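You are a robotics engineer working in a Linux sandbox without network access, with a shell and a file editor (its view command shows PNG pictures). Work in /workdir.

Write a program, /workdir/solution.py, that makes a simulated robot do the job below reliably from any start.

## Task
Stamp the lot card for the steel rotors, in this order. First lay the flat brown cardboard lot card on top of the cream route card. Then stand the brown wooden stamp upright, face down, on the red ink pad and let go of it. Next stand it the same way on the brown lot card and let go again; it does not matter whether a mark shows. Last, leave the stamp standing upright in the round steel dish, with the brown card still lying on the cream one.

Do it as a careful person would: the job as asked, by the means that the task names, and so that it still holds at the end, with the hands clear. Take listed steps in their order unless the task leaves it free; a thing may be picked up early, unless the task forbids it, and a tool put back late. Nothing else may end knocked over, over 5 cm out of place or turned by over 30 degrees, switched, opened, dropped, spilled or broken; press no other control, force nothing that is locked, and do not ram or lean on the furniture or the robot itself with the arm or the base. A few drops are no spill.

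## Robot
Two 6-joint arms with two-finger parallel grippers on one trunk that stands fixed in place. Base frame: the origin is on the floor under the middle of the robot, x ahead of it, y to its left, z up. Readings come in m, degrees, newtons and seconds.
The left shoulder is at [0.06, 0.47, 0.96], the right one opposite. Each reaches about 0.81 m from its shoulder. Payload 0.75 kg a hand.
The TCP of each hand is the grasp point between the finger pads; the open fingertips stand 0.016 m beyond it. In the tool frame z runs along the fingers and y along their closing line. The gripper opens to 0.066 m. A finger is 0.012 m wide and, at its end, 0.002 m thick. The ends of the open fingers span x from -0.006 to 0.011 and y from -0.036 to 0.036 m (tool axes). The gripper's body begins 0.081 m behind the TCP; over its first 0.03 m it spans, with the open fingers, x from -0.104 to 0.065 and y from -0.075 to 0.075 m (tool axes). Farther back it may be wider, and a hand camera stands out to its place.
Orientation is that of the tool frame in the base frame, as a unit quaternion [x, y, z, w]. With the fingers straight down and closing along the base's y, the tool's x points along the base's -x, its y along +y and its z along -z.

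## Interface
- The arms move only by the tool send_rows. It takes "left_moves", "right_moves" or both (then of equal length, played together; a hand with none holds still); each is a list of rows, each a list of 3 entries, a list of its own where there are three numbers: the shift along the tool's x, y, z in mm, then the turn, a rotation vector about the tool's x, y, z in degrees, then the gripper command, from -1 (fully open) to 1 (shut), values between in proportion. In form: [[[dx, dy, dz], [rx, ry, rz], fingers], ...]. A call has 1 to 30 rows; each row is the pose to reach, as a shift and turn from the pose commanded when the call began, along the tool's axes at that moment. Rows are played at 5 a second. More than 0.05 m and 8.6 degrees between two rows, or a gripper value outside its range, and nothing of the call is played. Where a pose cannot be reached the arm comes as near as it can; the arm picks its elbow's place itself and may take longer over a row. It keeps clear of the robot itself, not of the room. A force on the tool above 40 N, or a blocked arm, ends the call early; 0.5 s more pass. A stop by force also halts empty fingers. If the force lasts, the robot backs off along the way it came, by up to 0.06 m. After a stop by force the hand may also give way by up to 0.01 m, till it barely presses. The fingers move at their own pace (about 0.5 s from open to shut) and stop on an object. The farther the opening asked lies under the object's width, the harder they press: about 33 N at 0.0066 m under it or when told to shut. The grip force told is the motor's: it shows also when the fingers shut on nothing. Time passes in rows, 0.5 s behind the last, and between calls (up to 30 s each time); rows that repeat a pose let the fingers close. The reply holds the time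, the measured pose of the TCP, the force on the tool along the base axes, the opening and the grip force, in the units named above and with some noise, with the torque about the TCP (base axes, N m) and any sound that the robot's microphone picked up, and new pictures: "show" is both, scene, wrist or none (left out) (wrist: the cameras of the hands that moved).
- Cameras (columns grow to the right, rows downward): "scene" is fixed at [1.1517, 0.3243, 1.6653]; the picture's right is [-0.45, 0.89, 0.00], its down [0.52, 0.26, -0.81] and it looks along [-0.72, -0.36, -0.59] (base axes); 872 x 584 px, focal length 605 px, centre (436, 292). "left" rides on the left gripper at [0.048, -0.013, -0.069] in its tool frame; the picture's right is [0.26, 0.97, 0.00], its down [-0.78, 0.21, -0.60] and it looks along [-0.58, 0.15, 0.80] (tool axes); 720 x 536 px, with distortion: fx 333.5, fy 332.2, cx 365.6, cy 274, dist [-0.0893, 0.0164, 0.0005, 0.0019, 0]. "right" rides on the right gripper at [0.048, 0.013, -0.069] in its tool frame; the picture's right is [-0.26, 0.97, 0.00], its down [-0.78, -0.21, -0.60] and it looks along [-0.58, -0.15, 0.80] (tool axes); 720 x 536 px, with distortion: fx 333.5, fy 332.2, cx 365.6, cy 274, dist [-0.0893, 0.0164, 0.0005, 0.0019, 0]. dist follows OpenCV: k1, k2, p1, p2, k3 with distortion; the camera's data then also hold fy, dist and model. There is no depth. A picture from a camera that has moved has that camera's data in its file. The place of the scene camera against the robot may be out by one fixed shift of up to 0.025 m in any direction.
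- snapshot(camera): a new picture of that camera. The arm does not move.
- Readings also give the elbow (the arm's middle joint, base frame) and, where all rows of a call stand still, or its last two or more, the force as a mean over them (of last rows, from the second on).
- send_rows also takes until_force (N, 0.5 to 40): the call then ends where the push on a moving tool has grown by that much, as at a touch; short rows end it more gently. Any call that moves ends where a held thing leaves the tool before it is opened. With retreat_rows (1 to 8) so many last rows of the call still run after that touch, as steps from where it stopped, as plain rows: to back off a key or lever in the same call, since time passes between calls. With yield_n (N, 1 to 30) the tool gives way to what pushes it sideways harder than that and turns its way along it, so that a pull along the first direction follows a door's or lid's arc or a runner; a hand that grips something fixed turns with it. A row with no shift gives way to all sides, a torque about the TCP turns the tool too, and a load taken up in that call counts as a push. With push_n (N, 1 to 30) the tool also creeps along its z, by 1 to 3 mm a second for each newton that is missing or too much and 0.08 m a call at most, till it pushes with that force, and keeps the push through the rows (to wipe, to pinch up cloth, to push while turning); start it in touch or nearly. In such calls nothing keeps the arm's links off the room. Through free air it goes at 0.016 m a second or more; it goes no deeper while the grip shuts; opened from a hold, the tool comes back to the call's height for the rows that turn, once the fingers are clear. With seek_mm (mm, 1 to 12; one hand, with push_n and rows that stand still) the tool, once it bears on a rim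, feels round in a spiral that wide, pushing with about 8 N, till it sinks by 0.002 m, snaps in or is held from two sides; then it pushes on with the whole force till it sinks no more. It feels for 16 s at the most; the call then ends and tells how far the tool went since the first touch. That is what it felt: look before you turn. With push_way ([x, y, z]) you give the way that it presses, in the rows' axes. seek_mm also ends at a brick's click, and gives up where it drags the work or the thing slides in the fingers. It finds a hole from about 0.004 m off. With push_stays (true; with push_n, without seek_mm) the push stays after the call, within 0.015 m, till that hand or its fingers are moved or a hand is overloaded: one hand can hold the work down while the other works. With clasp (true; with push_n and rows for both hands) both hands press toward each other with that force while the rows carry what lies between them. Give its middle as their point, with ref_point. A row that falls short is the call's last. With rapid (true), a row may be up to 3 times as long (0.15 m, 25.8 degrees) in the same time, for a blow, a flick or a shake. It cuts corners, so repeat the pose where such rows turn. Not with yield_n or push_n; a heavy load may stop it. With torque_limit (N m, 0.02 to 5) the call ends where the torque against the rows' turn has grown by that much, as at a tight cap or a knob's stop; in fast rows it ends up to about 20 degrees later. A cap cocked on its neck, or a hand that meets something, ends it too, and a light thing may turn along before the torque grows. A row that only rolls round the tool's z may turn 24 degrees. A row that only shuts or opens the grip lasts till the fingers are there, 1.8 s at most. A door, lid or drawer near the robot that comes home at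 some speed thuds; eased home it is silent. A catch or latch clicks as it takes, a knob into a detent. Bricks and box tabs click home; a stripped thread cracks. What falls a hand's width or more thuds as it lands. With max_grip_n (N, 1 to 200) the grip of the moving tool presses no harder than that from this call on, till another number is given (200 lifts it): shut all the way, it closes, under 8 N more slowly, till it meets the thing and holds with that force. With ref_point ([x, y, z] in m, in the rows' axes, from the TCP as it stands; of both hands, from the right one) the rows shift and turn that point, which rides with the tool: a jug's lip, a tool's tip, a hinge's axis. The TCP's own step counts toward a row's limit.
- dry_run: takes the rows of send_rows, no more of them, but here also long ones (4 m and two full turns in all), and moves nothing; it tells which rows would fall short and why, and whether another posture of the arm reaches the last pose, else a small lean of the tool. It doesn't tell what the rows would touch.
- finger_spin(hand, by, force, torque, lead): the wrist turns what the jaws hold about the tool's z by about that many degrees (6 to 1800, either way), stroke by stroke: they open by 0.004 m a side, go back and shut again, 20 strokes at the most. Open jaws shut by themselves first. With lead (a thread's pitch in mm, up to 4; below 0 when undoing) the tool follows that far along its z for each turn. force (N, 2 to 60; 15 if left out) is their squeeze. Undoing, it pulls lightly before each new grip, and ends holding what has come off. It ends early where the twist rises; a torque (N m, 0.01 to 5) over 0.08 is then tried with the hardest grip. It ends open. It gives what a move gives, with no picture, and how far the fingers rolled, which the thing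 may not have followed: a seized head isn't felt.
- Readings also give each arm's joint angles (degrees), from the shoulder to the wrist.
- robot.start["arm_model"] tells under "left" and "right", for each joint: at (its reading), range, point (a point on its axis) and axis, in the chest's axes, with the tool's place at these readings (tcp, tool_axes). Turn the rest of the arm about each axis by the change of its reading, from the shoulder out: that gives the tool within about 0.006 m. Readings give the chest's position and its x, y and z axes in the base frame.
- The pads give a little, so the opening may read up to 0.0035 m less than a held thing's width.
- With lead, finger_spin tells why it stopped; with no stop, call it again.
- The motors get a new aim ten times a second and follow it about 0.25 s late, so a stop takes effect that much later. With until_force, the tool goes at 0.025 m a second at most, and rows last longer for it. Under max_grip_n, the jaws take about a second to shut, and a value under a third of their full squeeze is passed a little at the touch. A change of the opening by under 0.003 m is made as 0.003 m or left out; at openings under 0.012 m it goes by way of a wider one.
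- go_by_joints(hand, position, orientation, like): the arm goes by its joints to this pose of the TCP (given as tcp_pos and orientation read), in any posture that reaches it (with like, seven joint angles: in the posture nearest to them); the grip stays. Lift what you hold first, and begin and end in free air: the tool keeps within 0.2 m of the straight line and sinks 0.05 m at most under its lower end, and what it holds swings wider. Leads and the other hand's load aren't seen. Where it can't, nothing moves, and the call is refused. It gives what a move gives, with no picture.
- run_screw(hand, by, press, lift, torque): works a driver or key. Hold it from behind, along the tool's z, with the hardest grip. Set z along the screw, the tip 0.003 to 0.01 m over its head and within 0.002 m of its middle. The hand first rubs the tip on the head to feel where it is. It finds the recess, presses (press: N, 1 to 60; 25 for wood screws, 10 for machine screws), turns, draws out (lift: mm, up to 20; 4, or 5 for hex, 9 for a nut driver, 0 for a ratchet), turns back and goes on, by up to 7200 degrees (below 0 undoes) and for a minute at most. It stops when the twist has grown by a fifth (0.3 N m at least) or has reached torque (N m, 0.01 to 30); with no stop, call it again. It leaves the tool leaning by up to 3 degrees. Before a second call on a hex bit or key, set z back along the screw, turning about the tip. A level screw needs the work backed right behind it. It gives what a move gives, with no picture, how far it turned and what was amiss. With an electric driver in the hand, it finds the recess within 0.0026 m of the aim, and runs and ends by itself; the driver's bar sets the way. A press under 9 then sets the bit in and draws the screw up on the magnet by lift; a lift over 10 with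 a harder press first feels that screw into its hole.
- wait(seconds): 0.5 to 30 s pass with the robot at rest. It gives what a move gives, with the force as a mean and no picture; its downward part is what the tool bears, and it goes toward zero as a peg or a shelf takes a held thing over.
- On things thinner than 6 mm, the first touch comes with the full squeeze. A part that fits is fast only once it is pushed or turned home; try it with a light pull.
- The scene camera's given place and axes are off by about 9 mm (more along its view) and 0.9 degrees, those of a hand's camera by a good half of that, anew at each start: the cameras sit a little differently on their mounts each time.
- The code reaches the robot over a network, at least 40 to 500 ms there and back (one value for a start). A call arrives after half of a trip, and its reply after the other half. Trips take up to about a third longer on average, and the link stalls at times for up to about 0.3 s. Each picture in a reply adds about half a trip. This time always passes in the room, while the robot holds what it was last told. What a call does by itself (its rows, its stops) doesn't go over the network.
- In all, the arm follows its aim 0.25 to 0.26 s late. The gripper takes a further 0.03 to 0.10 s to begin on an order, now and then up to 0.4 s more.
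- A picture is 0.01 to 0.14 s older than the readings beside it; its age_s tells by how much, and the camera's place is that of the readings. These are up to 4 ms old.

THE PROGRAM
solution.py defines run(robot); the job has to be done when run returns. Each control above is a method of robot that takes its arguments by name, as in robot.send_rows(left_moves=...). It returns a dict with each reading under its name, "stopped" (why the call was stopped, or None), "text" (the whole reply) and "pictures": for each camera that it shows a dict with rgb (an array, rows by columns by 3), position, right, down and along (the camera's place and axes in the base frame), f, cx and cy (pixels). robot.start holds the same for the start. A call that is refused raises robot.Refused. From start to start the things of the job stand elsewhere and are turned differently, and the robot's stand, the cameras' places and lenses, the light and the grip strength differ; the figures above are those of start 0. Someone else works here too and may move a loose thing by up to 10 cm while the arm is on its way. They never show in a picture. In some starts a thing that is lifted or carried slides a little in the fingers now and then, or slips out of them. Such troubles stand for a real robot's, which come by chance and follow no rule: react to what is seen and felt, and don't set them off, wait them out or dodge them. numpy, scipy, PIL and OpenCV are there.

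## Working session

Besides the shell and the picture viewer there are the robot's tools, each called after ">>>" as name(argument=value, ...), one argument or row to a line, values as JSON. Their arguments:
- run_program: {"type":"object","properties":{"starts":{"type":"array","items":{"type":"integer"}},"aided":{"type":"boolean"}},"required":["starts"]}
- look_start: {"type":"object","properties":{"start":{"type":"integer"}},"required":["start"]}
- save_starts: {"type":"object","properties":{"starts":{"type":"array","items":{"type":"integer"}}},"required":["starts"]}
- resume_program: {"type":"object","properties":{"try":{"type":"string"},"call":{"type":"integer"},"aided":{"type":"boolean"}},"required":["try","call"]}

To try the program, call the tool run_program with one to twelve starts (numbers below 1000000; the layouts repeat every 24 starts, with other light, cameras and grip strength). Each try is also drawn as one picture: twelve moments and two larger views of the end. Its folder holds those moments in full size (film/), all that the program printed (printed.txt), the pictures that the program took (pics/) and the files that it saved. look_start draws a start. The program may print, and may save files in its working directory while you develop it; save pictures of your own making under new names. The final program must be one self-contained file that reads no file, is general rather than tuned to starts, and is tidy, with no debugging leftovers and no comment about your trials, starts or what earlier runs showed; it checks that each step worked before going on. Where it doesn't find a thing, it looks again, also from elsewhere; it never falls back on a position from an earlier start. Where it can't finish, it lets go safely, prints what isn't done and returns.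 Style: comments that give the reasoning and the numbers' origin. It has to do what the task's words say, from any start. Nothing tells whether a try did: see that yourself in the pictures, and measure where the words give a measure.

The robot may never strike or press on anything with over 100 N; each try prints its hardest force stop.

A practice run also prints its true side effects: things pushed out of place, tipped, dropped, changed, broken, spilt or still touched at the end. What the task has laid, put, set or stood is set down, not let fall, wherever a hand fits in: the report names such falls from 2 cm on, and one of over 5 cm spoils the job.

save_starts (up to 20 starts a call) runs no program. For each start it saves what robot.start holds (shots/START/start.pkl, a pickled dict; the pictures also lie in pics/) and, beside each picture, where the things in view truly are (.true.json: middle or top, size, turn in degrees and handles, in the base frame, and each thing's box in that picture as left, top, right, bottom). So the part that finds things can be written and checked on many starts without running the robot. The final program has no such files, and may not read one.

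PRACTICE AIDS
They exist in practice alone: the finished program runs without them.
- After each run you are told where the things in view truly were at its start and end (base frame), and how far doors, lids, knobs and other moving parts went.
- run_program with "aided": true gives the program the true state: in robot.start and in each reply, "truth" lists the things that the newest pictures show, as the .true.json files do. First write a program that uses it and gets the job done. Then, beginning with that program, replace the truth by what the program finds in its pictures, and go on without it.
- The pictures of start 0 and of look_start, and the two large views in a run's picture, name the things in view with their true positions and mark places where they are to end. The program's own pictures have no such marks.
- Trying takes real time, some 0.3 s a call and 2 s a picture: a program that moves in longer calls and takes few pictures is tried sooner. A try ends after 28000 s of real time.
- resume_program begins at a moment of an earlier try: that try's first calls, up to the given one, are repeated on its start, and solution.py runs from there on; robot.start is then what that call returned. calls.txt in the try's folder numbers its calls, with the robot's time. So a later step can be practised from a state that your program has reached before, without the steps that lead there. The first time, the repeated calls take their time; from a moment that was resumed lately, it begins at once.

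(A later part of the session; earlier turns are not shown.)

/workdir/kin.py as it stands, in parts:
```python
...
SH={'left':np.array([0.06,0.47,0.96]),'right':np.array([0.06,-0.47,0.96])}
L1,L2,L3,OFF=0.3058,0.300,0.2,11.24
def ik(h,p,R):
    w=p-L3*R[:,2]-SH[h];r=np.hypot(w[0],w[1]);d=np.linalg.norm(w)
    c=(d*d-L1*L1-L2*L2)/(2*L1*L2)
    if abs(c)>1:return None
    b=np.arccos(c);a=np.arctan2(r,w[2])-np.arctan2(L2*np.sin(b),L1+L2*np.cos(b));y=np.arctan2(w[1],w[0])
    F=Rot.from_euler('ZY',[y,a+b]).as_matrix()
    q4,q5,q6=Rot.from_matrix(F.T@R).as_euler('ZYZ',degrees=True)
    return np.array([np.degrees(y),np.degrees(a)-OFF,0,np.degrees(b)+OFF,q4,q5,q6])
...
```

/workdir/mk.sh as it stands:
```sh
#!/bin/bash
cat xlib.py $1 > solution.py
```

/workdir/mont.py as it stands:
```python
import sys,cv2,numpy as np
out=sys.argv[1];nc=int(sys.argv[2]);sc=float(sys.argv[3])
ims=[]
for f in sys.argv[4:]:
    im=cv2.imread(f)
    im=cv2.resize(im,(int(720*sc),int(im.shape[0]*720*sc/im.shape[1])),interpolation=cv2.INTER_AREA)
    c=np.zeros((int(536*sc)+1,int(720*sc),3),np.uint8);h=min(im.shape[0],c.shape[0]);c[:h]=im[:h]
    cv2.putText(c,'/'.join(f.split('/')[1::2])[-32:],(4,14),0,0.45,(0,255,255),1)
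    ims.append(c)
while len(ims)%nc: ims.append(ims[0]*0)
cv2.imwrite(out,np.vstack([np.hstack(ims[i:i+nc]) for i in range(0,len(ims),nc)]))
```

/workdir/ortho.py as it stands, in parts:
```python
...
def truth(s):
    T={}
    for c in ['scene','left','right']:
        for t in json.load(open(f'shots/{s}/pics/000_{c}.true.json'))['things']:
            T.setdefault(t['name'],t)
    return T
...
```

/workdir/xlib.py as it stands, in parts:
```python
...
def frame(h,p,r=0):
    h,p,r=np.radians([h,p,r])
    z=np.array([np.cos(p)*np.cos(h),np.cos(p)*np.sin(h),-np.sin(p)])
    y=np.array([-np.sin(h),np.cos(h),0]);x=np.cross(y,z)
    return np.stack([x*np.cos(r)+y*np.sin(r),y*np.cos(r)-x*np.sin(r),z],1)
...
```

>>> resume_program(
  try="runs/009_start1",
  call=26,
  aided=true,
)

```text
start 1: the program ran to its end; ended at 78 s after 19 calls; force stops 1, the hardest at 40 N; side effects: none; picture: runs/010_start1/film.png
truly, at the start (base frame, m): lot card middle [0.659, -0.254, 1.02], turned -90.0 degrees; route card middle [0.35, 0.015, 0.8], turned -84.0 degrees; inspection stamp middle [0.336, 0.171, 0.835], turned -35.0 degrees; ink pad middle [0.481, 0.051, 0.807], turned -55.0 degrees; dish top [0.446, 0.312, 0.814], turned -15.0 degrees; large rotor middle [0.532, -0.522, 0.997], turned -85.0 degrees; large rotor middle [0.532, -0.522, 0.953], turned -81.0 degrees; large rotor middle [0.537, -0.439, 0.997], turned -72.0 degrees; large rotor middle [0.532, -0.521, 0.909], turned -70.0 degrees; large rotor middle [0.537, -0.439, 0.953], turned -56.0 degrees; large rotor middle [0.617, -0.526, 0.997], turned -78.0 degrees; bronze bush middle [0.37, -0.452, 0.814], turned -90.0 degrees; large rotor middle [0.532, -0.522, 0.866], turned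 -88.0 degrees; bronze bush middle [0.303, -0.402, 0.814], turned -90.0 degrees; large rotor middle [0.529, -0.356, 0.997], turned -82.0 degrees; large rotor middle [0.617, -0.526, 0.953], turned -67.0 degrees
truly, at the end (base frame, m): lot card middle [0.399, 0.005, 0.802], turned -41.0 degrees; route card middle [0.354, 0.021, 0.8], turned -81.0 degrees; inspection stamp middle [0.336, 0.171, 0.835], turned -35.0 degrees; ink pad middle [0.487, 0.052, 0.807], turned -61.0 degrees; dish top [0.446, 0.312, 0.814], turned -15.0 degrees; large rotor middle [0.522, -0.192, 0.866], turned -72.0 degrees; bronze bush middle [0.318, -0.202, 0.814], turned -90.0 degrees; large rotor middle [0.522, -0.192, 0.909], turned -76.0 degrees; large rotor middle [0.522, -0.191, 0.822], turned -77.0 degrees; large rotor middle [0.522, -0.191, 0.953], turned -86.0 degrees; large rotor middle [0.522, -0.191, 0.997], turned -57.0 degrees; large rotor middle [0.605, -0.195, 0.909], turned -87.0 degrees; large rotor middle [0.605, -0.196, 0.953], turned -55.0 degrees; large rotor middle [0.537, -0.273, 0.909], turned -58.0 degrees; large rotor middle [0.605, -0.196, 0.997], turned -60.0 degrees; large rotor middle [0.691, -0.113, 0.909], turned -79.0 degrees
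8] w 0.0659 0.2 q [65.2, 40.0, 0.0, 74.9, -19.9, 58.1, -21.6]  err [0.5 1.3 1.2] [ 0.4 -0.1  0.1]
   card [0.394, -0.004, 0.802] -45.0 0 [0.8, 0.804]
back t 63.4 p [0.3277, -0.0064, 0.8421] F [10.2, 20.1, -6.0] w 0.0659 0.0 q [66.3, 38.3, 0.0, 76.7, -20.1, 58.2, -20.5]  err [-0.8 -0.7  0. ] [-0.  -0.2  0.2]
   card [0.394, -0.004, 0.802] -45.0 0 [0.8, 0.804]
back t 64.8 p [0.3184, -0.0077, 0.8485] F [9.3, 19.2, -5.0] w 0.0659 0.1 q [67.2, 36.9, 0.0, 78.1, -20.3, 58.6, -19.5]  err [ 0.6 -0.3  0.4] [ 0.1 -0.1 -0.1]
   card [0.394, -0.004, 0.802] -45.0 0 [0.8, 0.804]
up t 67.0 p [0.3154, -0.0109, 0.9145] F [-0.6, -2.5, -8.3] w 0.0659 0.0 q [67.5, 31.9, 0.0, 73.6, -18.8, 68.5, -22.9]  err [-3.  -3.2 -4. ] [-0.9  0.2 -0.1]
   card [0.394, -0.004, 0.802] -45.0 0 [0.8, 0.804]
over t 68.5 p [0.3923, 0.0027, 0.8754] F [-14.5, -21.8, -1.3] w 0.0429 0.1 q [57.6, 45.1, 0.0, 56.1, -8.2, 70.8, -36.5]  err [-1.7  6.7 23.4] [ 1.7 -1.   0.3]
over t 69.2 p [0.3955, -0.0006, 0.8574] F [1.2, 4.5, 6.3] w 0.0429 0.1 q [57.1, 47.0, 0.0, 56.0, -8.1, 70.2, -36.7]  err [1.5 3.4 5.4] [ 0.7 -0.3  0.1]
over t 70.0 p [0.394, -0.0043, 0.8497] F [3.4, 6.7, 4.0] w 0.0429 0.0 q [57.0, 47.1, 0.0, 57.1, -8.0, 69.7, -36.7]  err [ 0.  -0.3 -2.3] [0.  0.2 0.1]
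press t 73.0 p [0.3989, -0.0002, 0.8239] F [-0.6, -1.0, 22.3] w 0.0429 0.5 q [56.9, 49.0, 0.0, 58.8, -8.7, 64.5, -36.2]  err [ 4.9  3.8 21.9] [ 1.3 -1.   0.4]
   card [0.398, 0.001, 0.802] -44.0 0 [0.8, 0.803]
press t 74.4 p [0.4013, 0.0028, 0.8239] F [0.7, 3.5, 35.5] w 0.0429 0.7 q [56.9, 48.9, 0.0, 59.1, -9.0, 62.9, -36.1]  err [ 2.4  3.  15. ] [ 1.1 -0.8  0.2]
   card [0.401, 0.004, 0.802] -44.0 0 [0.8, 0.803]
drag t 75.8 p [0.4021, 0.0053, 0.8252] F [13.0, 21.9, 4.6] w 0.0426 0.1 q [57.1, 49.1, 0.0, 58.7, -9.3, 62.8, -35.6] stopped in row 4 (right hand): the force on the tool passed its limit at 40 N (the readings are from after the stop); the commanded pose is now the measured one err [ 20.8 -27.5  16.3] [ 0.2 -0.5 -0.1]
   card [0.402, 0.007, 0.802] -45.0 0 [0.8, 0.803]
{'name': 'route card', 'centre': [0.358, 0.026, 0.8], 'size': [0.14, 0.1, 0.0], 'yaw': -84.0, 'tilt': 0, 'foot_top_z': [0.8, 0.8]}
up t 77.8 p [0.3985, 0.0008, 0.8758] F [-2.4, -3.3, -9.0] w 0.0429 0.1 q [57.0, 46.1, 0.0, 54.0, -8.5, 72.4, -37.4]  err [ -3.6  -4.5 -19.4] [-1.8  1.3  0. ]
   card [0.399, 0.005, 0.802] -41.0 0 [0.8, 0.804]
{'name': 'route card', 'centre': [0.354, 0.021, 0.8], 'size': [0.14, 0.1, 0.0], 'yaw': -81.0, 'tilt': 0, 'foot_top_z': [0.8, 0.8]}
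```

```bash
cd /workdir; head -16 runs/010_start1/printed.txt;ls runs/010_start1/pics/*right.png; python mont.py pics/m.png 3 0.62 $(ls runs/010_start1/pics/*_right.png)
```

```text
open t 51.3 p [0.3666, 0.0012, 0.8831] F [2.3, 4.1, 6.0] w 0.0166 0.1 q [62.8, 39.0, 0.0, 67.4, -18.8, 64.0, -26.6]  err [-0.1 -0.5 -5.5] [-0.5 -0.   0.2]
   card [0.39, -0.002, 0.838] -69.0 60 [0.741, 0.935]
dn t 52.8 p [0.365, 0.0016, 0.8769] F [-0.7, 0.3, 5.0] w 0.0349 0.0 q [62.8, 39.2, 0.0, 68.1, -18.4, 62.9, -26.4]  err [-1.7 -0.1 -1.7] [-0.1  0.4  0.3]
   card [0.384, -0.003, 0.835] -64.0 52 [0.747, 0.923]
dn t 54.5 p [0.3662, 0.0025, 0.8656] F [3.0, 5.8, 5.8] w 0.0547 0.0 q [62.8, 40.1, 0.0, 69.0, -19.0, 60.9, -25.0]  err [-0.5  0.8  0. ] [ 0.4  0.  -0.3]
   card [0.388, -0.002, 0.826] -58.0 35 [0.761, 0.89]
dn t 56.3 p [0.3669, 0.0009, 0.8518] F [2.1, 4.7, 6.1] w 0.0659 0.2 q [62.8, 41.0, 0.0, 70.1, -19.8, 59.1, -24.2]  err [ 0.2 -0.8  1.2] [-0.  -0.2 -0.2]
   card [0.393, -0.004, 0.816] -49.0 20 [0.776, 0.856]
dn t 57.8 p [0.3659, 0.0007, 0.8384] F [-5.0, -7.3, 3.1] w 0.0659 0.3 q [62.8, 42.4, 0.0, 70.2, -19.6, 58.4, -24.2]  err [-0.8 -1.  -2.2] [-0.4  0.4 -0.1]
   card [0.395, -0.003, 0.81] -45.0 11 [0.787, 0.832]
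back t 59.2 p [0.3584, -0.0019, 0.8313] F [9.0, 16.5, -1.0] w 0.0659 0.0 q [63.4, 42.4, 0.0, 71.4, -19.6, 58.2, -23.4]  err [  2.4  -1.6 -13.1] [-0.9  0.5 -0.2]
   card [0.395, -0.004, 0.802] -45.0 0 [0.8, 0.804]
back t 60.6 p [0.3478, -0.005, 0.8289] F [10.1, 21.9, -4.0] w 0.0659 0.0 q [64.3, 41.6, 0.0, 73.4, -19.8, 58.1, -22.6]  err [-0.7 -2.1 -8.4] [-0.7  0.3  0.4]
   card [0.394, -0.004, 0.802] -45.0 0 [0.8, 0.804]
back t 62.0 p [0.3384, -0.0047, 0.8361] F [10.3, 20.4, -4.8] w 0.0659 0.2 q [65.2, 40.0, 0.0, 74.9, -19.9, 58.1, -21.6]  err [0.5 1.3 1.2] [ 0.4 -0.1  0.1]
   card [0.394, -0.004, 0.802] -45.0 0 [0.8, 0.804]
runs/010_start1/pics/038_right.png
runs/010_start1/pics/041_right.png
runs/010_start1/pics/042_right.png
runs/010_start1/pics/043_right.png
runs/010_start1/pics/044_right.png
runs/010_start1/pics/050_right.png
runs/010_start1/pics/056_right.png
runs/010_start1/pics/057_right.png
```

View /workdir/pics/m.png

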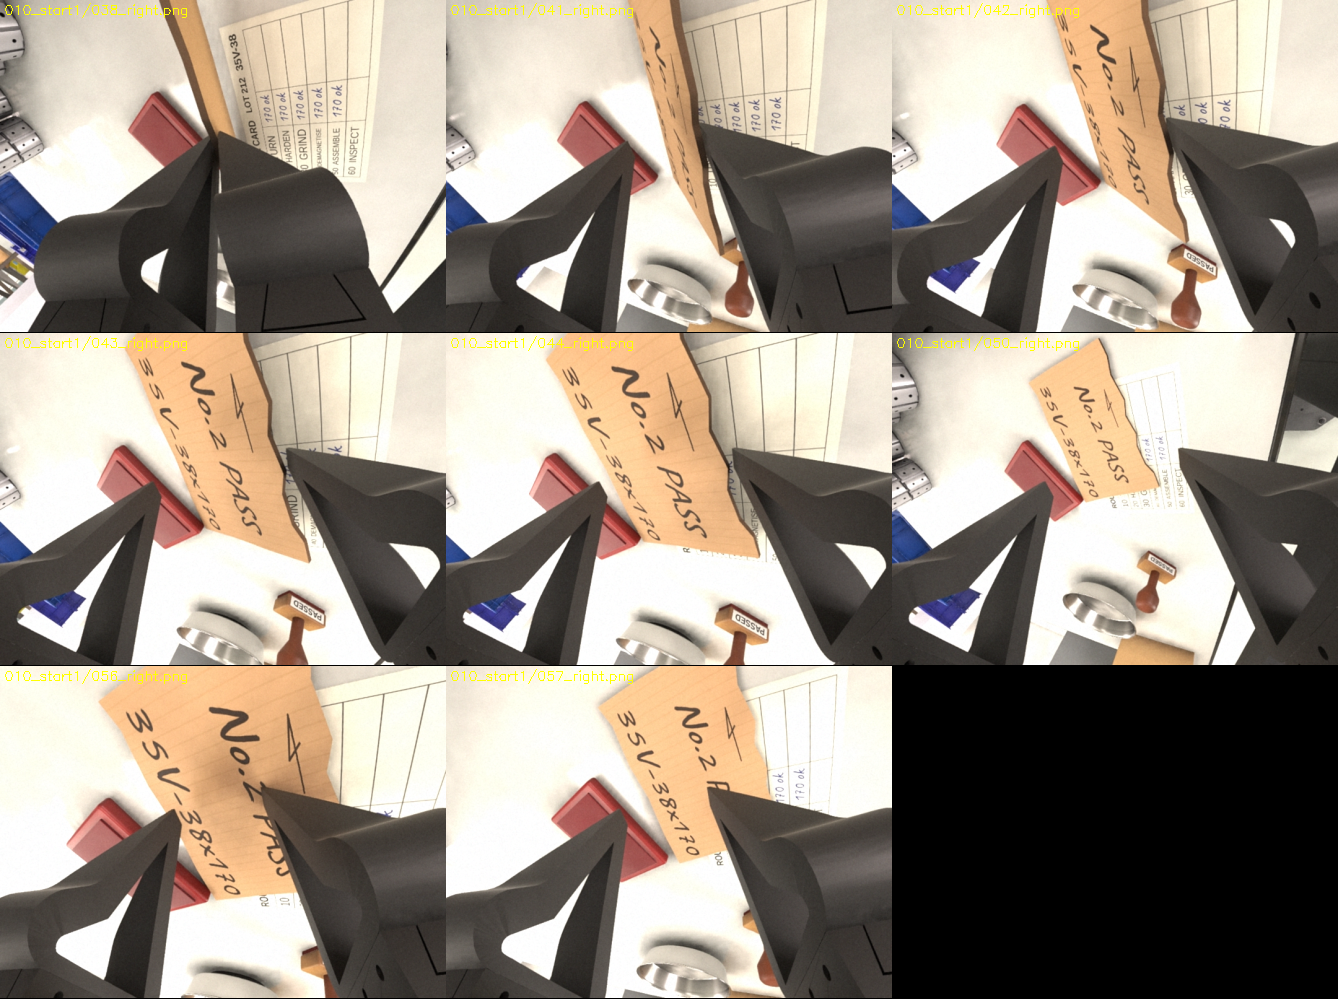

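```bash
cd /workdir; cat > plan0.py <<'EOF'
import numpy as np
from kin import *
from ortho import truth
def reach(h,p,R,lim=32):
    q=ik(h,np.array(p),R)
    return q is not None and lim<q[3]<165 and -100<q[1]<66 and abs(q[4])<165 and abs(q[6])<165 and 8<q[5]<120
def best(h,c):
    hd=np.degrees(np.arctan2(c[1]-SH[h][1],c[0]-SH[h][0]))
    for pit in range(90,10,-5):
        if all(reach(h,c+[0,0,dz],frame(hd,pit)) for dz in (0,0.05)):return pit
    return 0
for s in range(24):
    T=truth(s)
    g=lambda n,z:np.array(list(T[n].get('centre',T[n].get('top')))[:2]+[z])
    P=[g('inspection stamp',0.857),g('ink pad',0.871),g('route card',0.86),g('dish',0.865)]
    out=[]
    for a,b in zip(P,P[1:]):
        out.append(' '.join('%s%2d'%(h[0],min(best(h,a),best(h,b))) for h in SH))
    print('%2d'%s,' | '.join(out),' route',P[2][:2],'stamp',P[0][:2],'pad',P[1][:2],'dish',P[3][:2],'boxgap %.3f'%(P[2][1]+0.435-P[3][1]))
EOF
python plan0.py
```

```text
 0 l70 r70 | l55 r70 | l55 r30  route [ 0.4   -0.135] stamp [0.324 0.05 ] pad [0.489 0.005] dish [0.42 0.2 ] boxgap 0.100
 1 l80 r55 | l80 r60 | l90 r 0  route [0.35  0.015] stamp [0.336 0.171] pad [0.481 0.051] dish [0.446 0.312] boxgap 0.138
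 2 l90 r60 | l90 r60 | l90 r 0  route [0.35  0.015] stamp [0.349 0.129] pad [0.462 0.069] dish [0.352 0.325] boxgap 0.125
 3 l75 r65 | l75 r65 | l75 r 0  route [ 0.35  -0.085] stamp [0.31  0.075] pad [0.483 0.027] dish [0.41  0.259] boxgap 0.091
 4 l65 r70 | l55 r70 | l55 r 0  route [ 0.4   -0.135] stamp [0.34 0.07] pad [ 0.498 -0.02 ] dish [0.444 0.201] boxgap 0.099
 5 l85 r75 | l55 r75 | l55 r25  route [ 0.4   -0.135] stamp [0.309 0.02 ] pad [0.427 0.021] dish [0.501 0.16 ] boxgap 0.140
 6 l70 r65 | l70 r65 | l75 r 0  route [ 0.35  -0.085] stamp [0.3   0.021] pad [0.492 0.014] dish [0.411 0.226] boxgap 0.124
 7 l80 r55 | l75 r55 | l75 r 0  route [ 0.35  -0.085] stamp [0.339 0.074] pad [0.497 0.065] dish [0.386 0.234] boxgap 0.116
 8 l90 r45 | l90 r45 | l90 r 0  route [0.35  0.015] stamp [0.41  0.132] pad [0.492 0.106] dish [0.397 0.3  ] boxgap 0.150
 9 l90 r55 | l90 r55 | l90 r 0  route [0.35  0.015] stamp [0.299 0.136] pad [0.396 0.14 ] dish [0.431 0.309] boxgap 0.141
10 l75 r65 | l75 r65 | l75 r 0  route [ 0.35  -0.085] stamp [0.352 0.063] pad [0.495 0.023] dish [0.415 0.241] boxgap 0.109
11 l90 r60 | l85 r60 | l85 r 0  route [ 0.35  -0.035] stamp [0.3   0.122] pad [0.417 0.1  ] dish [0.391 0.259] boxgap 0.141
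12 l85 r85 | l60 r85 | l60 r40  route [ 0.35  -0.135] stamp [0.285 0.04 ] pad [0.406 0.006] dish [0.397 0.188] boxgap 0.112
13 l90 r45 | l90 r45 | l90 r 0  route [0.35  0.015] stamp [0.26  0.159] pad [0.409 0.169] dish [0.34  0.306] boxgap 0.144
14 l75 r50 | l40 r50 | l40 r55  route [ 0.4   -0.185] stamp [ 0.407 -0.046] pad [0.52 0.06] dish [0.357 0.151] boxgap 0.099
15 l80 r55 | l80 r55 | l90 r 0  route [0.35  0.015] stamp [0.255 0.184] pad [0.49  0.063] dish [0.386 0.338] boxgap 0.112
16 l55 r80 | l40 r80 | l40 r35  route [ 0.4   -0.185] stamp [ 0.383 -0.023] pad [ 0.493 -0.066] dish [0.523 0.125] boxgap 0.125
17 l60 r65 | l55 r65 | l55 r45  route [ 0.4   -0.135] stamp [0.336 0.06 ] pad [ 0.522 -0.009] dish [0.363 0.191] boxgap 0.109
18 l75 r70 | l75 r70 | l75 r 0  route [ 0.35  -0.085] stamp [0.321 0.066] pad [0.477 0.022] dish [0.402 0.239] boxgap 0.111
19 l55 r90 | l45 r90 | l45 r55  route [ 0.35  -0.185] stamp [ 0.355 -0.083] pad [ 0.471 -0.079] dish [0.381 0.132] boxgap 0.118
20 l80 r65 | l80 r65 | l85 r 0  route [ 0.35  -0.035] stamp [0.34  0.065] pad [0.47  0.031] dish [0.386 0.258] boxgap 0.142
21 l80 r75 | l60 r75 | l60 r45  route [ 0.35  -0.135] stamp [ 0.335 -0.023] pad [0.444 0.004] dish [0.386 0.174] boxgap 0.126
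22 l80 r65 | l75 r65 | l75 r 0  route [ 0.35  -0.085] stamp [0.277 0.104] pad [0.477 0.031] dish [0.458 0.241] boxgap 0.109
23 l65 r80 | l60 r80 | l60 r45  route [ 0.35  -0.135] stamp [0.281 0.007] pad [ 0.477 -0.042] dish [0.472 0.124] boxgap 0.176
```

```bash
cd /workdir; python - <<'EOF'
import pickle,numpy as np
for s in [0,1,7,14,33]:
    st=pickle.load(open(f'shots/{s}/start.pkl','rb'))
    print(s,st['chest position'],st['left_tcp_pos'],st['right_tcp_pos'],st['left_ft_force'])
print([k for k in st]);import json
print(json.dumps(st['arm_model']['left'])[:1500])
print(st['left_joint angles'])
EOF
cat > e7.py <<'EOF'
def run(robot):
    rng=np.random.default_rng(1);log=[];last=dict(robot.start)
    def go(h,p,R,step=0.015,hold=0):
        p0=np.array(last[h+'_tcp_pos']);R0=Rot.from_quat(last[h+'_orientation']).as_matrix()
        dp=R0.T@(p-p0);dr=Rot.from_matrix(R0.T@R).as_rotvec(degrees=True)
        n=int(min(30,max(1,np.ceil(np.linalg.norm(dp)/step),np.ceil(np.linalg.norm(dr)/7))))
        rows=[[list(dp*1000*k/n),list(dr*k/n),-1] for k in list(range(1,n+1))+[n]*hold]
        before=dict(last);r=robot.send_rows(**{h+'_moves':rows});last.update(r)
        log.append((h,{k:v for k,v in before.items() if k!='pictures'},rows,dict(r)))
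    for h,cs in [('left',[((0.35,0.3,0.98),-20,85),((0.42,0.05,0.98),-45,65),((0.4,-0.13,0.98),-58,40),((0.3,0.45,1.15),0,90)]),('right',[((0.65,-0.35,1.13),0,50),((0.45,-0.3,1.12),10,60),((0.36,0.0,0.98),30,70)])]:
        for c,hd,pit in cs:
            R=frame(hd,pit);c=np.array(c);go(h,c,R,0.03)
            for k in range(14):
                d=rng.uniform(-1,1,3)*rng.choice([0.01,0.03,0.04])
                go(h,c+d,R@Rot.from_rotvec(rng.uniform(-1,1,3)*rng.choice([0,0,6]),degrees=True).as_matrix(),step=rng.choice([0.004,0.015]))
    pickle.dump(log,open('log.pkl','wb'))
EOF
./mk.sh e7.py
```

```text
0 [-0.0001, 0.0, 0.9599] [0.3006, 0.4698, 1.1681] [0.2119, -0.6925, 1.1649] [0.9, 0.4, 0.3]
1 [0.0001, -0.0001, 0.9599] [0.2664, 0.1148, 1.1729] [0.2606, -0.6503, 1.1649] [0.3, -0.4, -0.3]
7 [0.0001, 0.0001, 0.9598] [0.3007, 0.47, 1.17] [0.229, -0.68, 1.1668] [1.1, 0.5, 0.4]
14 [-0.0004, 0.0002, 0.9599] [0.2937, 0.4112, 1.172] [0.1971, -0.7029, 1.1684] [-0.6, -0.6, -0.4]
33 [0.0001, -0.0001, 0.9601] [0.2673, 0.1147, 1.172] [0.3005, -0.4705, 1.1583] [-0.5, 1.1, -2.3]
['stopped', 'text', 'time', 'left_tcp_pos', 'left_orientation', 'left_ft_force', 'left_torque', 'left_gripper_width', 'left_finger_force', 'left_joint angles', 'left_elbow', 'right_tcp_pos', 'right_orientation', 'right_ft_force', 'right_torque', 'right_gripper_width', 'right_finger_force', 'right_joint angles', 'right_elbow', 'chest position', 'chest axes', 'pictures', 'arm_model']
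{"at": [59.74, 18.55, 0.0, 42.26, 0.0, 119.82, 59.71], "range": [[-175.0, 175.0], [-104.0, 70.0], [0.0, 0.0], [2.0, 178.0], [-175.0, 175.0], [-105.0, 126.0], [-175.0, 175.0]], "point": [[0.06, 0.47, -0.048], [0.06, 0.47, 0.0], [0.06, 0.47, 0.0], [0.1365, 0.3388, 0.2655], [0.2245, 0.188, 0.363], [0.2685, 0.1126, 0.4118], [0.268, 0.1136, 0.3071]], "axis": [[0.0, 0.0, -1.0], [0.8637, 0.504, 0.0], [0.0, 0.0, 0.0], [0.8637, 0.504, 0.0], [-0.44, 0.754, -0.4878], [0.8637, 0.504, 0.0], [0.0055, -0.0094, 0.9999]], "slides": [false, false, false, false, false, false, false], "tcp": [0.2675, 0.1145, 0.2121], "tool_axes": [[-1.0, -0.0004, 0.0047], [-0.0004, 1.0, 0.0094], [-0.0047, 0.0094, -0.9999]]}
[59.7, 18.5, 0.0, 42.3, 0.0, 119.8, 59.7]
```

>>> run_program(
  starts=[0,14],
  aided=true,
)

```text
start 0: the program ran to its end; ended at 235 s after 105 calls; force stops 0; side effects: none; picture: runs/011_start0/film.png
truly, at the start (base frame, m): lot card middle [0.709, -0.404, 1.02], turned -90.0 degrees; route card middle [0.4, -0.135, 0.8], turned -84.0 degrees; inspection stamp middle [0.324, 0.05, 0.835], turned -155.0 degrees; ink pad middle [0.489, 0.005, 0.807], turned -115.0 degrees; dish top [0.42, 0.2, 0.814], turned -1.0 degrees; shipping box middle [0.4, 0.38, 0.855], turned -90.0 degrees; scored bush middle [0.325, -0.532, 0.814], turned -90.0 degrees; bronze bush middle [0.353, -0.552, 0.814], turned -90.0 degrees; large rotor middle [0.582, -0.672, 0.997], turned -85.0 degrees; bronze bush middle [0.42, -0.602, 0.814], turned -90.0 degrees; right parts cupboard door middle [0.329, 0.818, 0.92], turned to 0.0 degrees (shut 0.0, open 105.0); large rotor middle [0.586, -0.589, 0.997], turned -72.0 degrees; large rotor middle [0.582, -0.672,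 0.953], turned -81.0 degrees; open carton middle [0.41, -0.472, 0.861], turned -90.0 degrees
truly, at the end (base frame, m): lot card middle [0.709, -0.404, 1.02], turned -90.0 degrees; route card middle [0.4, -0.135, 0.8], turned -84.0 degrees; inspection stamp middle [0.324, 0.05, 0.835], turned -155.0 degrees; ink pad middle [0.489, 0.005, 0.807], turned -115.0 degrees; dish top [0.42, 0.2, 0.814], turned -1.0 degrees; steel parts dish middle [0.42, 0.2, 0.821], turned -1.0 degrees; shipping box middle [0.4, 0.38, 0.855], turned -90.0 degrees; large rotor middle [0.572, -0.342, 0.997], turned -57.0 degrees; large rotor middle [0.572, -0.341, 0.953], turned -86.0 degrees; large rotor middle [0.572, -0.342, 0.909], turned -76.0 degrees; large rotor middle [0.572, -0.342, 0.866], turned -72.0 degrees; large rotor middle [0.572, -0.341, 0.822], turned -77.0 degrees; right parts cupboard door middle [0.329, 0.818, 0.92], turned to 0.0 degrees (shut 0.0, open 105.0)
truly, parts that move: right parts cupboard door turns from 0 (shut) to 105 (open) degrees: 0 at the start, 0 to 0 on the way, 0 at the end

start 14: the program ran to its end; ended at 210 s after 105 calls; force stops 0; side effects: none; picture: runs/011_start14/film.png
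truly, at the start (base frame, m): lot card middle [0.709, -0.454, 1.02], turned -90.0 degrees; route card middle [0.4, -0.185, 0.8], turned -84.0 degrees; inspection stamp middle [0.407, -0.046, 0.835], turned 64.0 degrees; ink pad middle [0.52, 0.06, 0.807], turned -55.0 degrees; dish top [0.357, 0.151, 0.814], turned -2.0 degrees; shipping box middle [0.4, 0.33, 0.855], turned -90.0 degrees; scored bush middle [0.326, -0.582, 0.814], turned -90.0 degrees; bronze bush middle [0.353, -0.602, 0.814], turned -90.0 degrees; large rotor middle [0.582, -0.722, 0.997], turned -85.0 degrees; bronze bush middle [0.42, -0.652, 0.814], turned -90.0 degrees; large rotor middle [0.587, -0.639, 0.997], turned -72.0 degrees; open carton middle [0.411, -0.522, 0.861], turned -90.0 degrees; large rotor middle [0.582, -0.722, 0.953], turned -81.0 degrees; bronze bush middle [0.359, -0.502, 0.814], turned -90.0 degrees; large rotor middle [0.579, -0.556, 0.997], turned -82.0 degrees; right parts cupboard door middle [0.329, 0.768, 0.92], turned to 0.0 degrees (shut 0.0, open 105.0)
truly, at the end (base frame, m): lot card middle [0.709, -0.454, 1.02], turned -90.0 degrees; route card middle [0.4, -0.185, 0.8], turned -84.0 degrees; inspection stamp middle [0.407, -0.046, 0.835], turned 64.0 degrees; ink pad middle [0.52, 0.06, 0.807], turned -55.0 degrees; dish top [0.357, 0.151, 0.814], turned -2.0 degrees; steel parts dish middle [0.357, 0.151, 0.821], turned -2.0 degrees; shipping box middle [0.4, 0.33, 0.855], turned -90.0 degrees; right parts cupboard door middle [0.329, 0.768, 0.92], turned to 0.0 degrees (shut 0.0, open 105.0); bronze bush middle [0.368, -0.402, 0.814], turned -90.0 degrees; large rotor middle [0.572, -0.391, 0.997], turned -57.0 degrees; large rotor middle [0.572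, -0.391, 0.953], turned -86.0 degrees
truly, parts that move: right parts cupboard door turns from 0 (shut) to 105 (open) degrees: 0 at the start, 0 to 0 on the way, 0 at the end
```

```bash
cd /workdir; cat > fric.py <<'EOF'
import pickle,numpy as np,sys
from kin import *
np.set_printoptions(precision=2,suppress=True,linewidth=150)
def q6(h,p,R): return np.radians(ik(h,p,R)[[0,1,3,4,5,6]])
def jac(h,q):
    o=SH[h];F=np.eye(3);cols=[];pts=[]
    for a,ax,L in zip([q[0],q[1]+np.radians(OFF),q[2]-np.radians(OFF),q[3],q[4],q[5]],'zyyzyz',[0,L1,L2,0,0,L3]):
        pts.append((o,F[:,'xyz'.index(ax)]));F=F@Rot.from_euler(ax,a).as_matrix();o=o+F[:,2]*L
    return np.array([np.r_[np.cross(a,o-p),a] for p,a in pts]).T,o
def pose(r,h): return np.array(r[h+'_tcp_pos']),Rot.from_quat(r[h+'_orientation']).as_matrix()
import matplotlib;matplotlib.use('Agg');import matplotlib.pyplot as plt
fig,A=plt.subplots(4,6,figsize=(18,10))
for ri,run in enumerate(['011_start0','011_start14']):
  log=pickle.load(open(f'runs/{run}/log.pkl','rb'));cmd={}
  for hh,col in [('left','r'),('right','b')]:
    D=[];T=[];M=[]
    for h,b,rows,a in log:
        if h!=hh:continue
        if h not in cmd:cmd[h]=pose(b,h)
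        p,R=cmd[h];cmd[h]=(p+R@np.array(rows[-1][0])/1000,R@Rot.from_rotvec(rows[-1][1],degrees=True).as_matrix())
        if ik(h,*cmd[h]) is None: print('far');continue
        qm=q6(h,*pose(a,h));J,o=jac(h,qm)
        D.append(np.degrees(q6(h,*cmd[h])-qm));T.append(J.T@np.r_[a[h+'_ft_force'],a[h+'_torque']]);M.append(np.degrees(qm-q6(h,*pose(b,h))))
    D,T,M=map(np.array,(D,T,M))
    for j in range(6):
        A[ri*2,j].plot(T[:,j],D[:,j],col+'.');A[ri*2,j].set_title(f'{run} j{j} lag vs tau')
        A[ri*2+1,j].plot(np.clip(M[:,j],-6,6),T[:,j],col+'.');A[ri*2+1,j].set_title('tau vs move')
plt.tight_layout();plt.savefig('pics/m.png',dpi=75)
EOF
python fric.py
```

```text
Traceback (most recent call last):
  File "/workdir/fric.py", line 11, in <module>
    import matplotlib;matplotlib.use('Agg');import matplotlib.pyplot as plt
    ^^^^^^^^^^^^^^^^^
ModuleNotFoundError: No module named 'matplotlib'
```

```bash
cd /workdir; cat > plt.py <<'EOF'
import numpy as np,cv2
def plot(series,title='',w=230,h=190):
    im=np.full((h,w,3),255,np.uint8)
    X=np.concatenate([s[0] for s in series]);Y=np.concatenate([s[1] for s in series])
    x0,x1,y0,y1=X.min(),X.max(),Y.min(),Y.max()
    f=lambda x,y:(int(10+(x-x0)/(x1-x0+1e-9)*(w-20)),int(h-10-(y-y0)/(y1-y0+1e-9)*(h-45)))
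    cv2.line(im,f(x0,0),f(x1,0),(200,200,200));cv2.line(im,f(0,y0),f(0,y1),(200,200,200))
    for s,c in zip(series,[(0,0,255),(255,0,0),(0,150,0),(0,0,0)]*4):
        for x,y in zip(*s):cv2.circle(im,f(x,y),2,c,-1)
    cv2.putText(im,title,(2,12),0,0.4,(0,0,0));cv2.putText(im,'x %.2f..%.2f y %.2f..%.2f'%(x0,x1,y0,y1),(2,26),0,0.38,(0,0,0))
    cv2.rectangle(im,(0,0),(w-1,h-1),(0,0,0));return im
def grid(rows,out='pics/m.png'):cv2.imwrite(out,np.vstack([np.hstack(r) for r in rows]))
EOF
python - <<'EOF'
s=open('fric.py').read()
s=s.replace("import matplotlib;matplotlib.use('Agg');import matplotlib.pyplot as plt\nfig,A=plt.subplots(4,6,figsize=(18,10))","import plt\nA=[[[] for j in range(6)] for i in range(4)]")
s=s[:s.index("        A[ri*2,j]")]+"        A[ri*2][j].append((T[:,j],D[:,j]));A[ri*2+1][j].append((np.clip(M[:,j],-6,6),T[:,j]))\nplt.grid([[plt.plot(A[i][j],f'j{j} '+['lag vs tau','tau vs move'][i%2]) for j in range(6)] for i in range(4)])\n"
open('fric.py','w').write(s)
EOF
python fric.py
```

```text
far
far
far
far
```

View /workdir/pics/m.png

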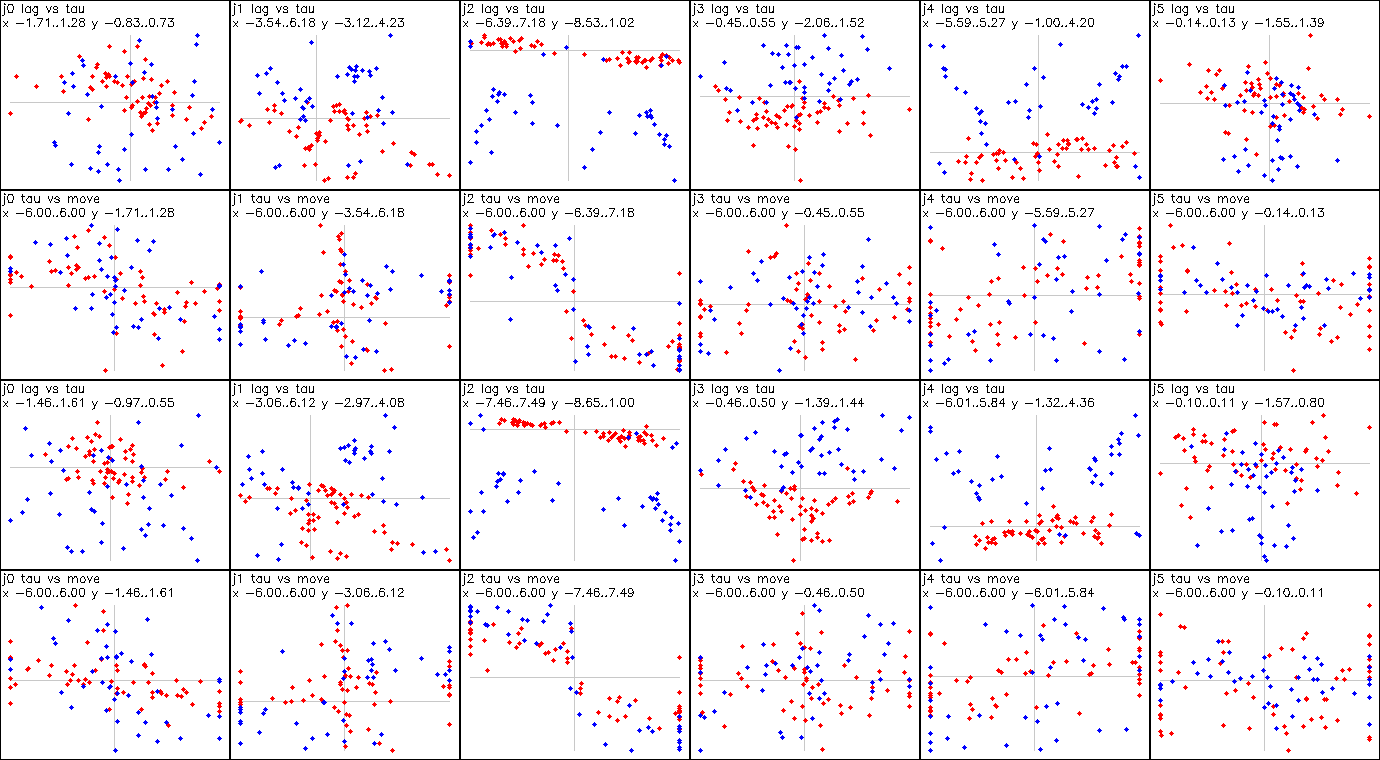

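```bash
cd /workdir; python - <<'EOF'
s=open('fric.py').read()
s=s[:s.index("        A[ri*2][j]")]+"        if hh=='left':A[ri*2][j].append((np.clip(M[:,j],-4,4),D[:,j]));A[ri*2+1][j].append((np.arange(len(D)),D[:,j]))\n    if hh=='left' and ri==0:\n        for k in range(30):print(M[k],D[k],T[k])\nplt.grid([[plt.plot(A[i][j],f'j{j} '+['lag vs move','lag vs n'][i%2]) for j in range(6)] for i in range(4)])\n"
open('fric2.py','w').write(s)
EOF
python fric2.py
```

```text
[-30.89  12.77  23.1    1.38 -41.6  -11.49] [-0.01  0.42  0.61 -0.37 -0.66  0.38] [ 0.26 -1.96 -2.    0.12  0.06  0.01]
[ 4.07  0.03  8.18  1.99 -7.81  7.11] [ 0.3  -0.64  0.54 -0.44 -0.32  0.8 ] [-0.31 -1.27 -4.22 -0.18 -1.71 -0.1 ]
[ -7.62   1.78 -12.25  -1.98  10.16  -9.91] [-0.14  0.36 -0.54 -0.4   0.1  -0.12] [0.61 1.23 5.39 0.33 2.59 0.04]
[-1.18  1.28  2.17  0.12 -3.83 -1.88] [-0.11  0.46  0.33 -0.47 -0.15  0.12] [ 0.22 -2.25 -2.43  0.07 -0.13  0.  ]
[11.03 -0.2  -0.94 -1.01  3.02 11.73] [ 0.23 -0.33 -0.7  -0.43  0.43  0.27] [ 0.06  2.3   4.3   0.03  1.3  -0.03]
[ -7.78   1.74  -3.97  -1.74   4.96 -13.02] [-0.06  0.25 -0.48 -0.67  0.12  0.09] [0.23 1.33 5.89 0.33 2.9  0.07]
[-2.68 -0.68  2.81  2.3  -4.9   1.7 ] [-0.03 -1.48  0.4  -0.36 -0.18  0.58] [ 0.04 -0.37 -5.29 -0.05 -3.05 -0.07]
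[ 4.06 -3.72  3.7  -0.16 -1.09  5.26] [ 0.23 -1.5   0.55 -0.37 -0.37  0.2 ] [-0.4  -0.5  -5.67 -0.13 -3.16 -0.02]
[ 0.06  0.43  0.47  0.08 -2.61 -0.56] [-0.15  0.27  0.4  -0.28 -0.36 -0.29] [ 0.16 -1.62 -1.8   0.04  0.03  0.01]
[-0.02 -0.44  2.33 -3.2  -2.15 -2.01] [ 0.06 -1.57  0.46 -0.73 -0.12 -0.12] [-0.05 -0.31 -5.16 -0.   -2.9   0.09]
[ 5.85 -0.18  0.59  1.97 -0.58  7.79] [ 0.28  0.64  0.23 -0.16 -0.05  0.29] [-0.04 -1.94 -2.21 -0.14 -0.04 -0.06]
[-3.74 -6.09 -0.22 -3.23 10.83 -5.25] [ 0.23 -1.19 -0.04 -0.96  0.66  0.08] [ 0.54  0.41 -3.46  0.36 -2.92  0.09]
[  2.36  -0.42  11.49  -0.36 -17.78   4.33] [ 0.17 -0.93  0.72 -0.6  -0.59  0.41] [-0.33 -0.9  -4.55 -0.32 -2.06 -0.02]
[ -6.15   9.43 -15.6    5.1    9.59  -6.79] [ 0.02  0.4  -0.68 -0.47  0.26  0.17] [ 0.1   1.31  5.26 -0.08  2.49 -0.02]
[ 2.81 -3.6   2.07 -0.33  2.82  3.07] [ 0.41 -1.39  0.42 -0.51  0.49  0.5 ] [-0.47 -0.21 -5.09 -0.15 -3.62  0.  ]
[-20.23  27.87 -33.82   2.27 -14.02   3.19] [-0.11  0.32 -0.88 -0.79 -0.51  0.67] [ 0.15  2.33  6.46 -0.17  4.08 -0.06]
[-2.46  0.38  5.59  5.42 -9.03 -9.96] [-0.23 -0.37  0.82 -0.1  -0.93 -0.73] [ 0.28 -3.1  -3.74  0.21 -1.33 -0.03]
[ 2.84  1.3  -4.8  -6.03  5.95 10.86] [ 0.14  0.   -0.63 -0.58  0.23  0.16] [-0.53  2.21  6.68 -0.19  3.88  0.02]
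[ 1.56 -0.38 -0.74 -0.81  3.58  2.02] [ 0.26 -2.33 -0.54 -0.81  0.1   0.49] [ 0.19  5.39  3.78  0.03  0.61 -0.01]
[-2.31  0.02 -1.75  0.82 -0.65 -2.27] [-0.22 -1.69 -0.12 -0.21 -0.89 -0.43] [1.05 3.06 3.91 0.21 2.08 0.  ]
[ 2.25 -1.22 -0.64 -0.6  -2.48  2.12] [ 0.28 -2.4  -0.52 -0.61 -0.51  0.2 ] [-0.98  4.37  3.15 -0.25  1.04  0.04]
[-3.38  0.28 -2.97  3.9   7.63 -4.43] [-0.    0.1  -0.64 -0.55  0.19 -0.19] [ 0.35  2.49  7.11 -0.18  4.37  0.04]
[ 1.47  8.87 -6.84  0.97  0.87 -2.87] [ 0.25  0.14 -0.79 -0.4   0.33 -0.45] [ 0.31  2.83  7.18 -0.31  4.57  0.01]
[ 0.08 -9.84 18.1  -3.75 -9.84  4.36] [ 0.12 -2.34  0.51 -0.72 -0.36  0.21] [-0.95 -0.05 -5.62 -0.13 -3.76  0.02]
[ -2.18  -0.27 -10.87   0.35   8.97  -1.32] [ 0.06 -1.24 -0.64 -0.52  0.1   0.16] [ 0.37  3.56  4.94 -0.07  2.25 -0.02]
[-1.7   2.24  0.95  8.13 -3.21 -0.52] [ 0.05 -0.15  0.76 -0.67 -0.95  0.32] [ 0.17 -3.54 -3.09  0.25 -0.74 -0.02]
[ 2.23  2.68  3.07 -0.48 -7.23  1.82] [ 0.16 -0.1   0.67 -0.63 -0.58  0.61] [-0.56 -3.48 -3.18  0.11 -0.9  -0.  ]
[ 2.21 -0.19 -1.23 -8.8   5.5   2.2 ] [ 0.28 -1.74 -0.75 -0.75  0.28  0.39] [-0.54  4.42  3.89 -0.22  1.07 -0.01]
[-1.51 -0.33 -1.06  0.83  0.16 -2.19] [-0.12 -2.31 -0.76 -0.56 -0.1  -0.19] [ 0.2   5.24  3.85 -0.12  1.01 -0.02]
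[ 3.98 -7.01  5.84 -3.61 -3.38  8.74] [ 0.5  -2.37  0.47 -1.2  -0.35  0.84] [-0.72 -0.53 -6.3  -0.19 -4.11 -0.01]
far
far
far
far
```

View /workdir/pics/m.png

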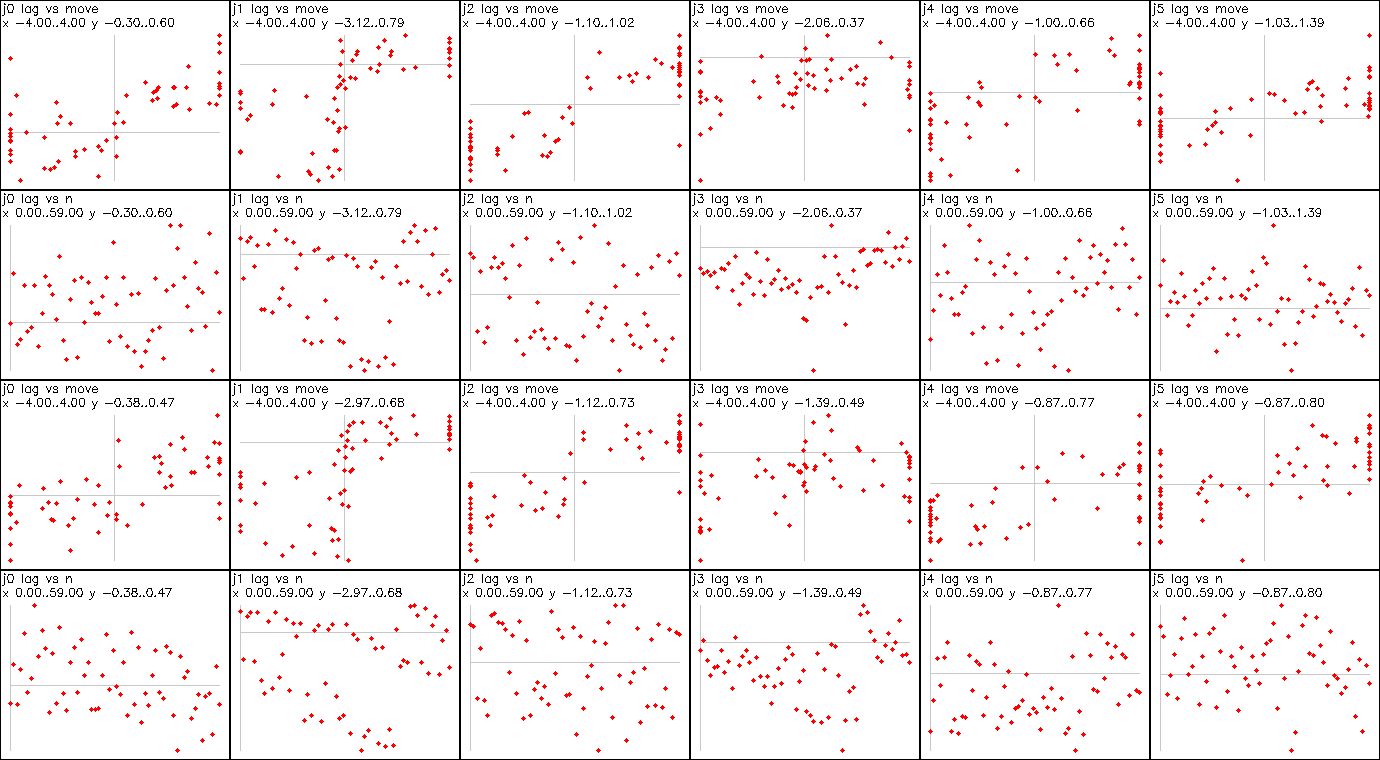

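```bash
cd /workdir; python - <<'EOF'
import pickle,numpy as np,cv2
out=[]
for h in ['left','right']:
    G=[];I=[]
    for s in range(40):
        p=pickle.load(open(f'shots/{s}/start.pkl','rb'))['pictures'][h]
        G.append(p['rgb'].max(2).astype(np.float32));I.append((p['f'],p['fy'],p['cx'],p['cy'],p['dist'][0],*p['rgb'].shape[:2]))
    print(h,np.min(I,0),np.max(I,0))
    m=np.mean([g<110 for g in G],0) if len({g.shape for g in G})==1 else None
    out.append(np.hstack([cv2.cvtColor((m*255).astype(np.uint8),cv2.COLOR_GRAY2BGR),p['rgb'][...,::-1]]))
cv2.imwrite('pics/m.png',np.vstack(out))
EOF
```

```text
left [ 3.335e+02  3.322e+02  3.656e+02  2.740e+02 -8.930e-02  5.360e+02
  7.200e+02] [ 3.335e+02  3.322e+02  3.656e+02  2.740e+02 -8.930e-02  5.360e+02
  7.200e+02]
right [ 3.335e+02  3.322e+02  3.656e+02  2.740e+02 -8.930e-02  5.360e+02
  7.200e+02] [ 3.335e+02  3.322e+02  3.656e+02  2.740e+02 -8.930e-02  5.360e+02
  7.200e+02]
```

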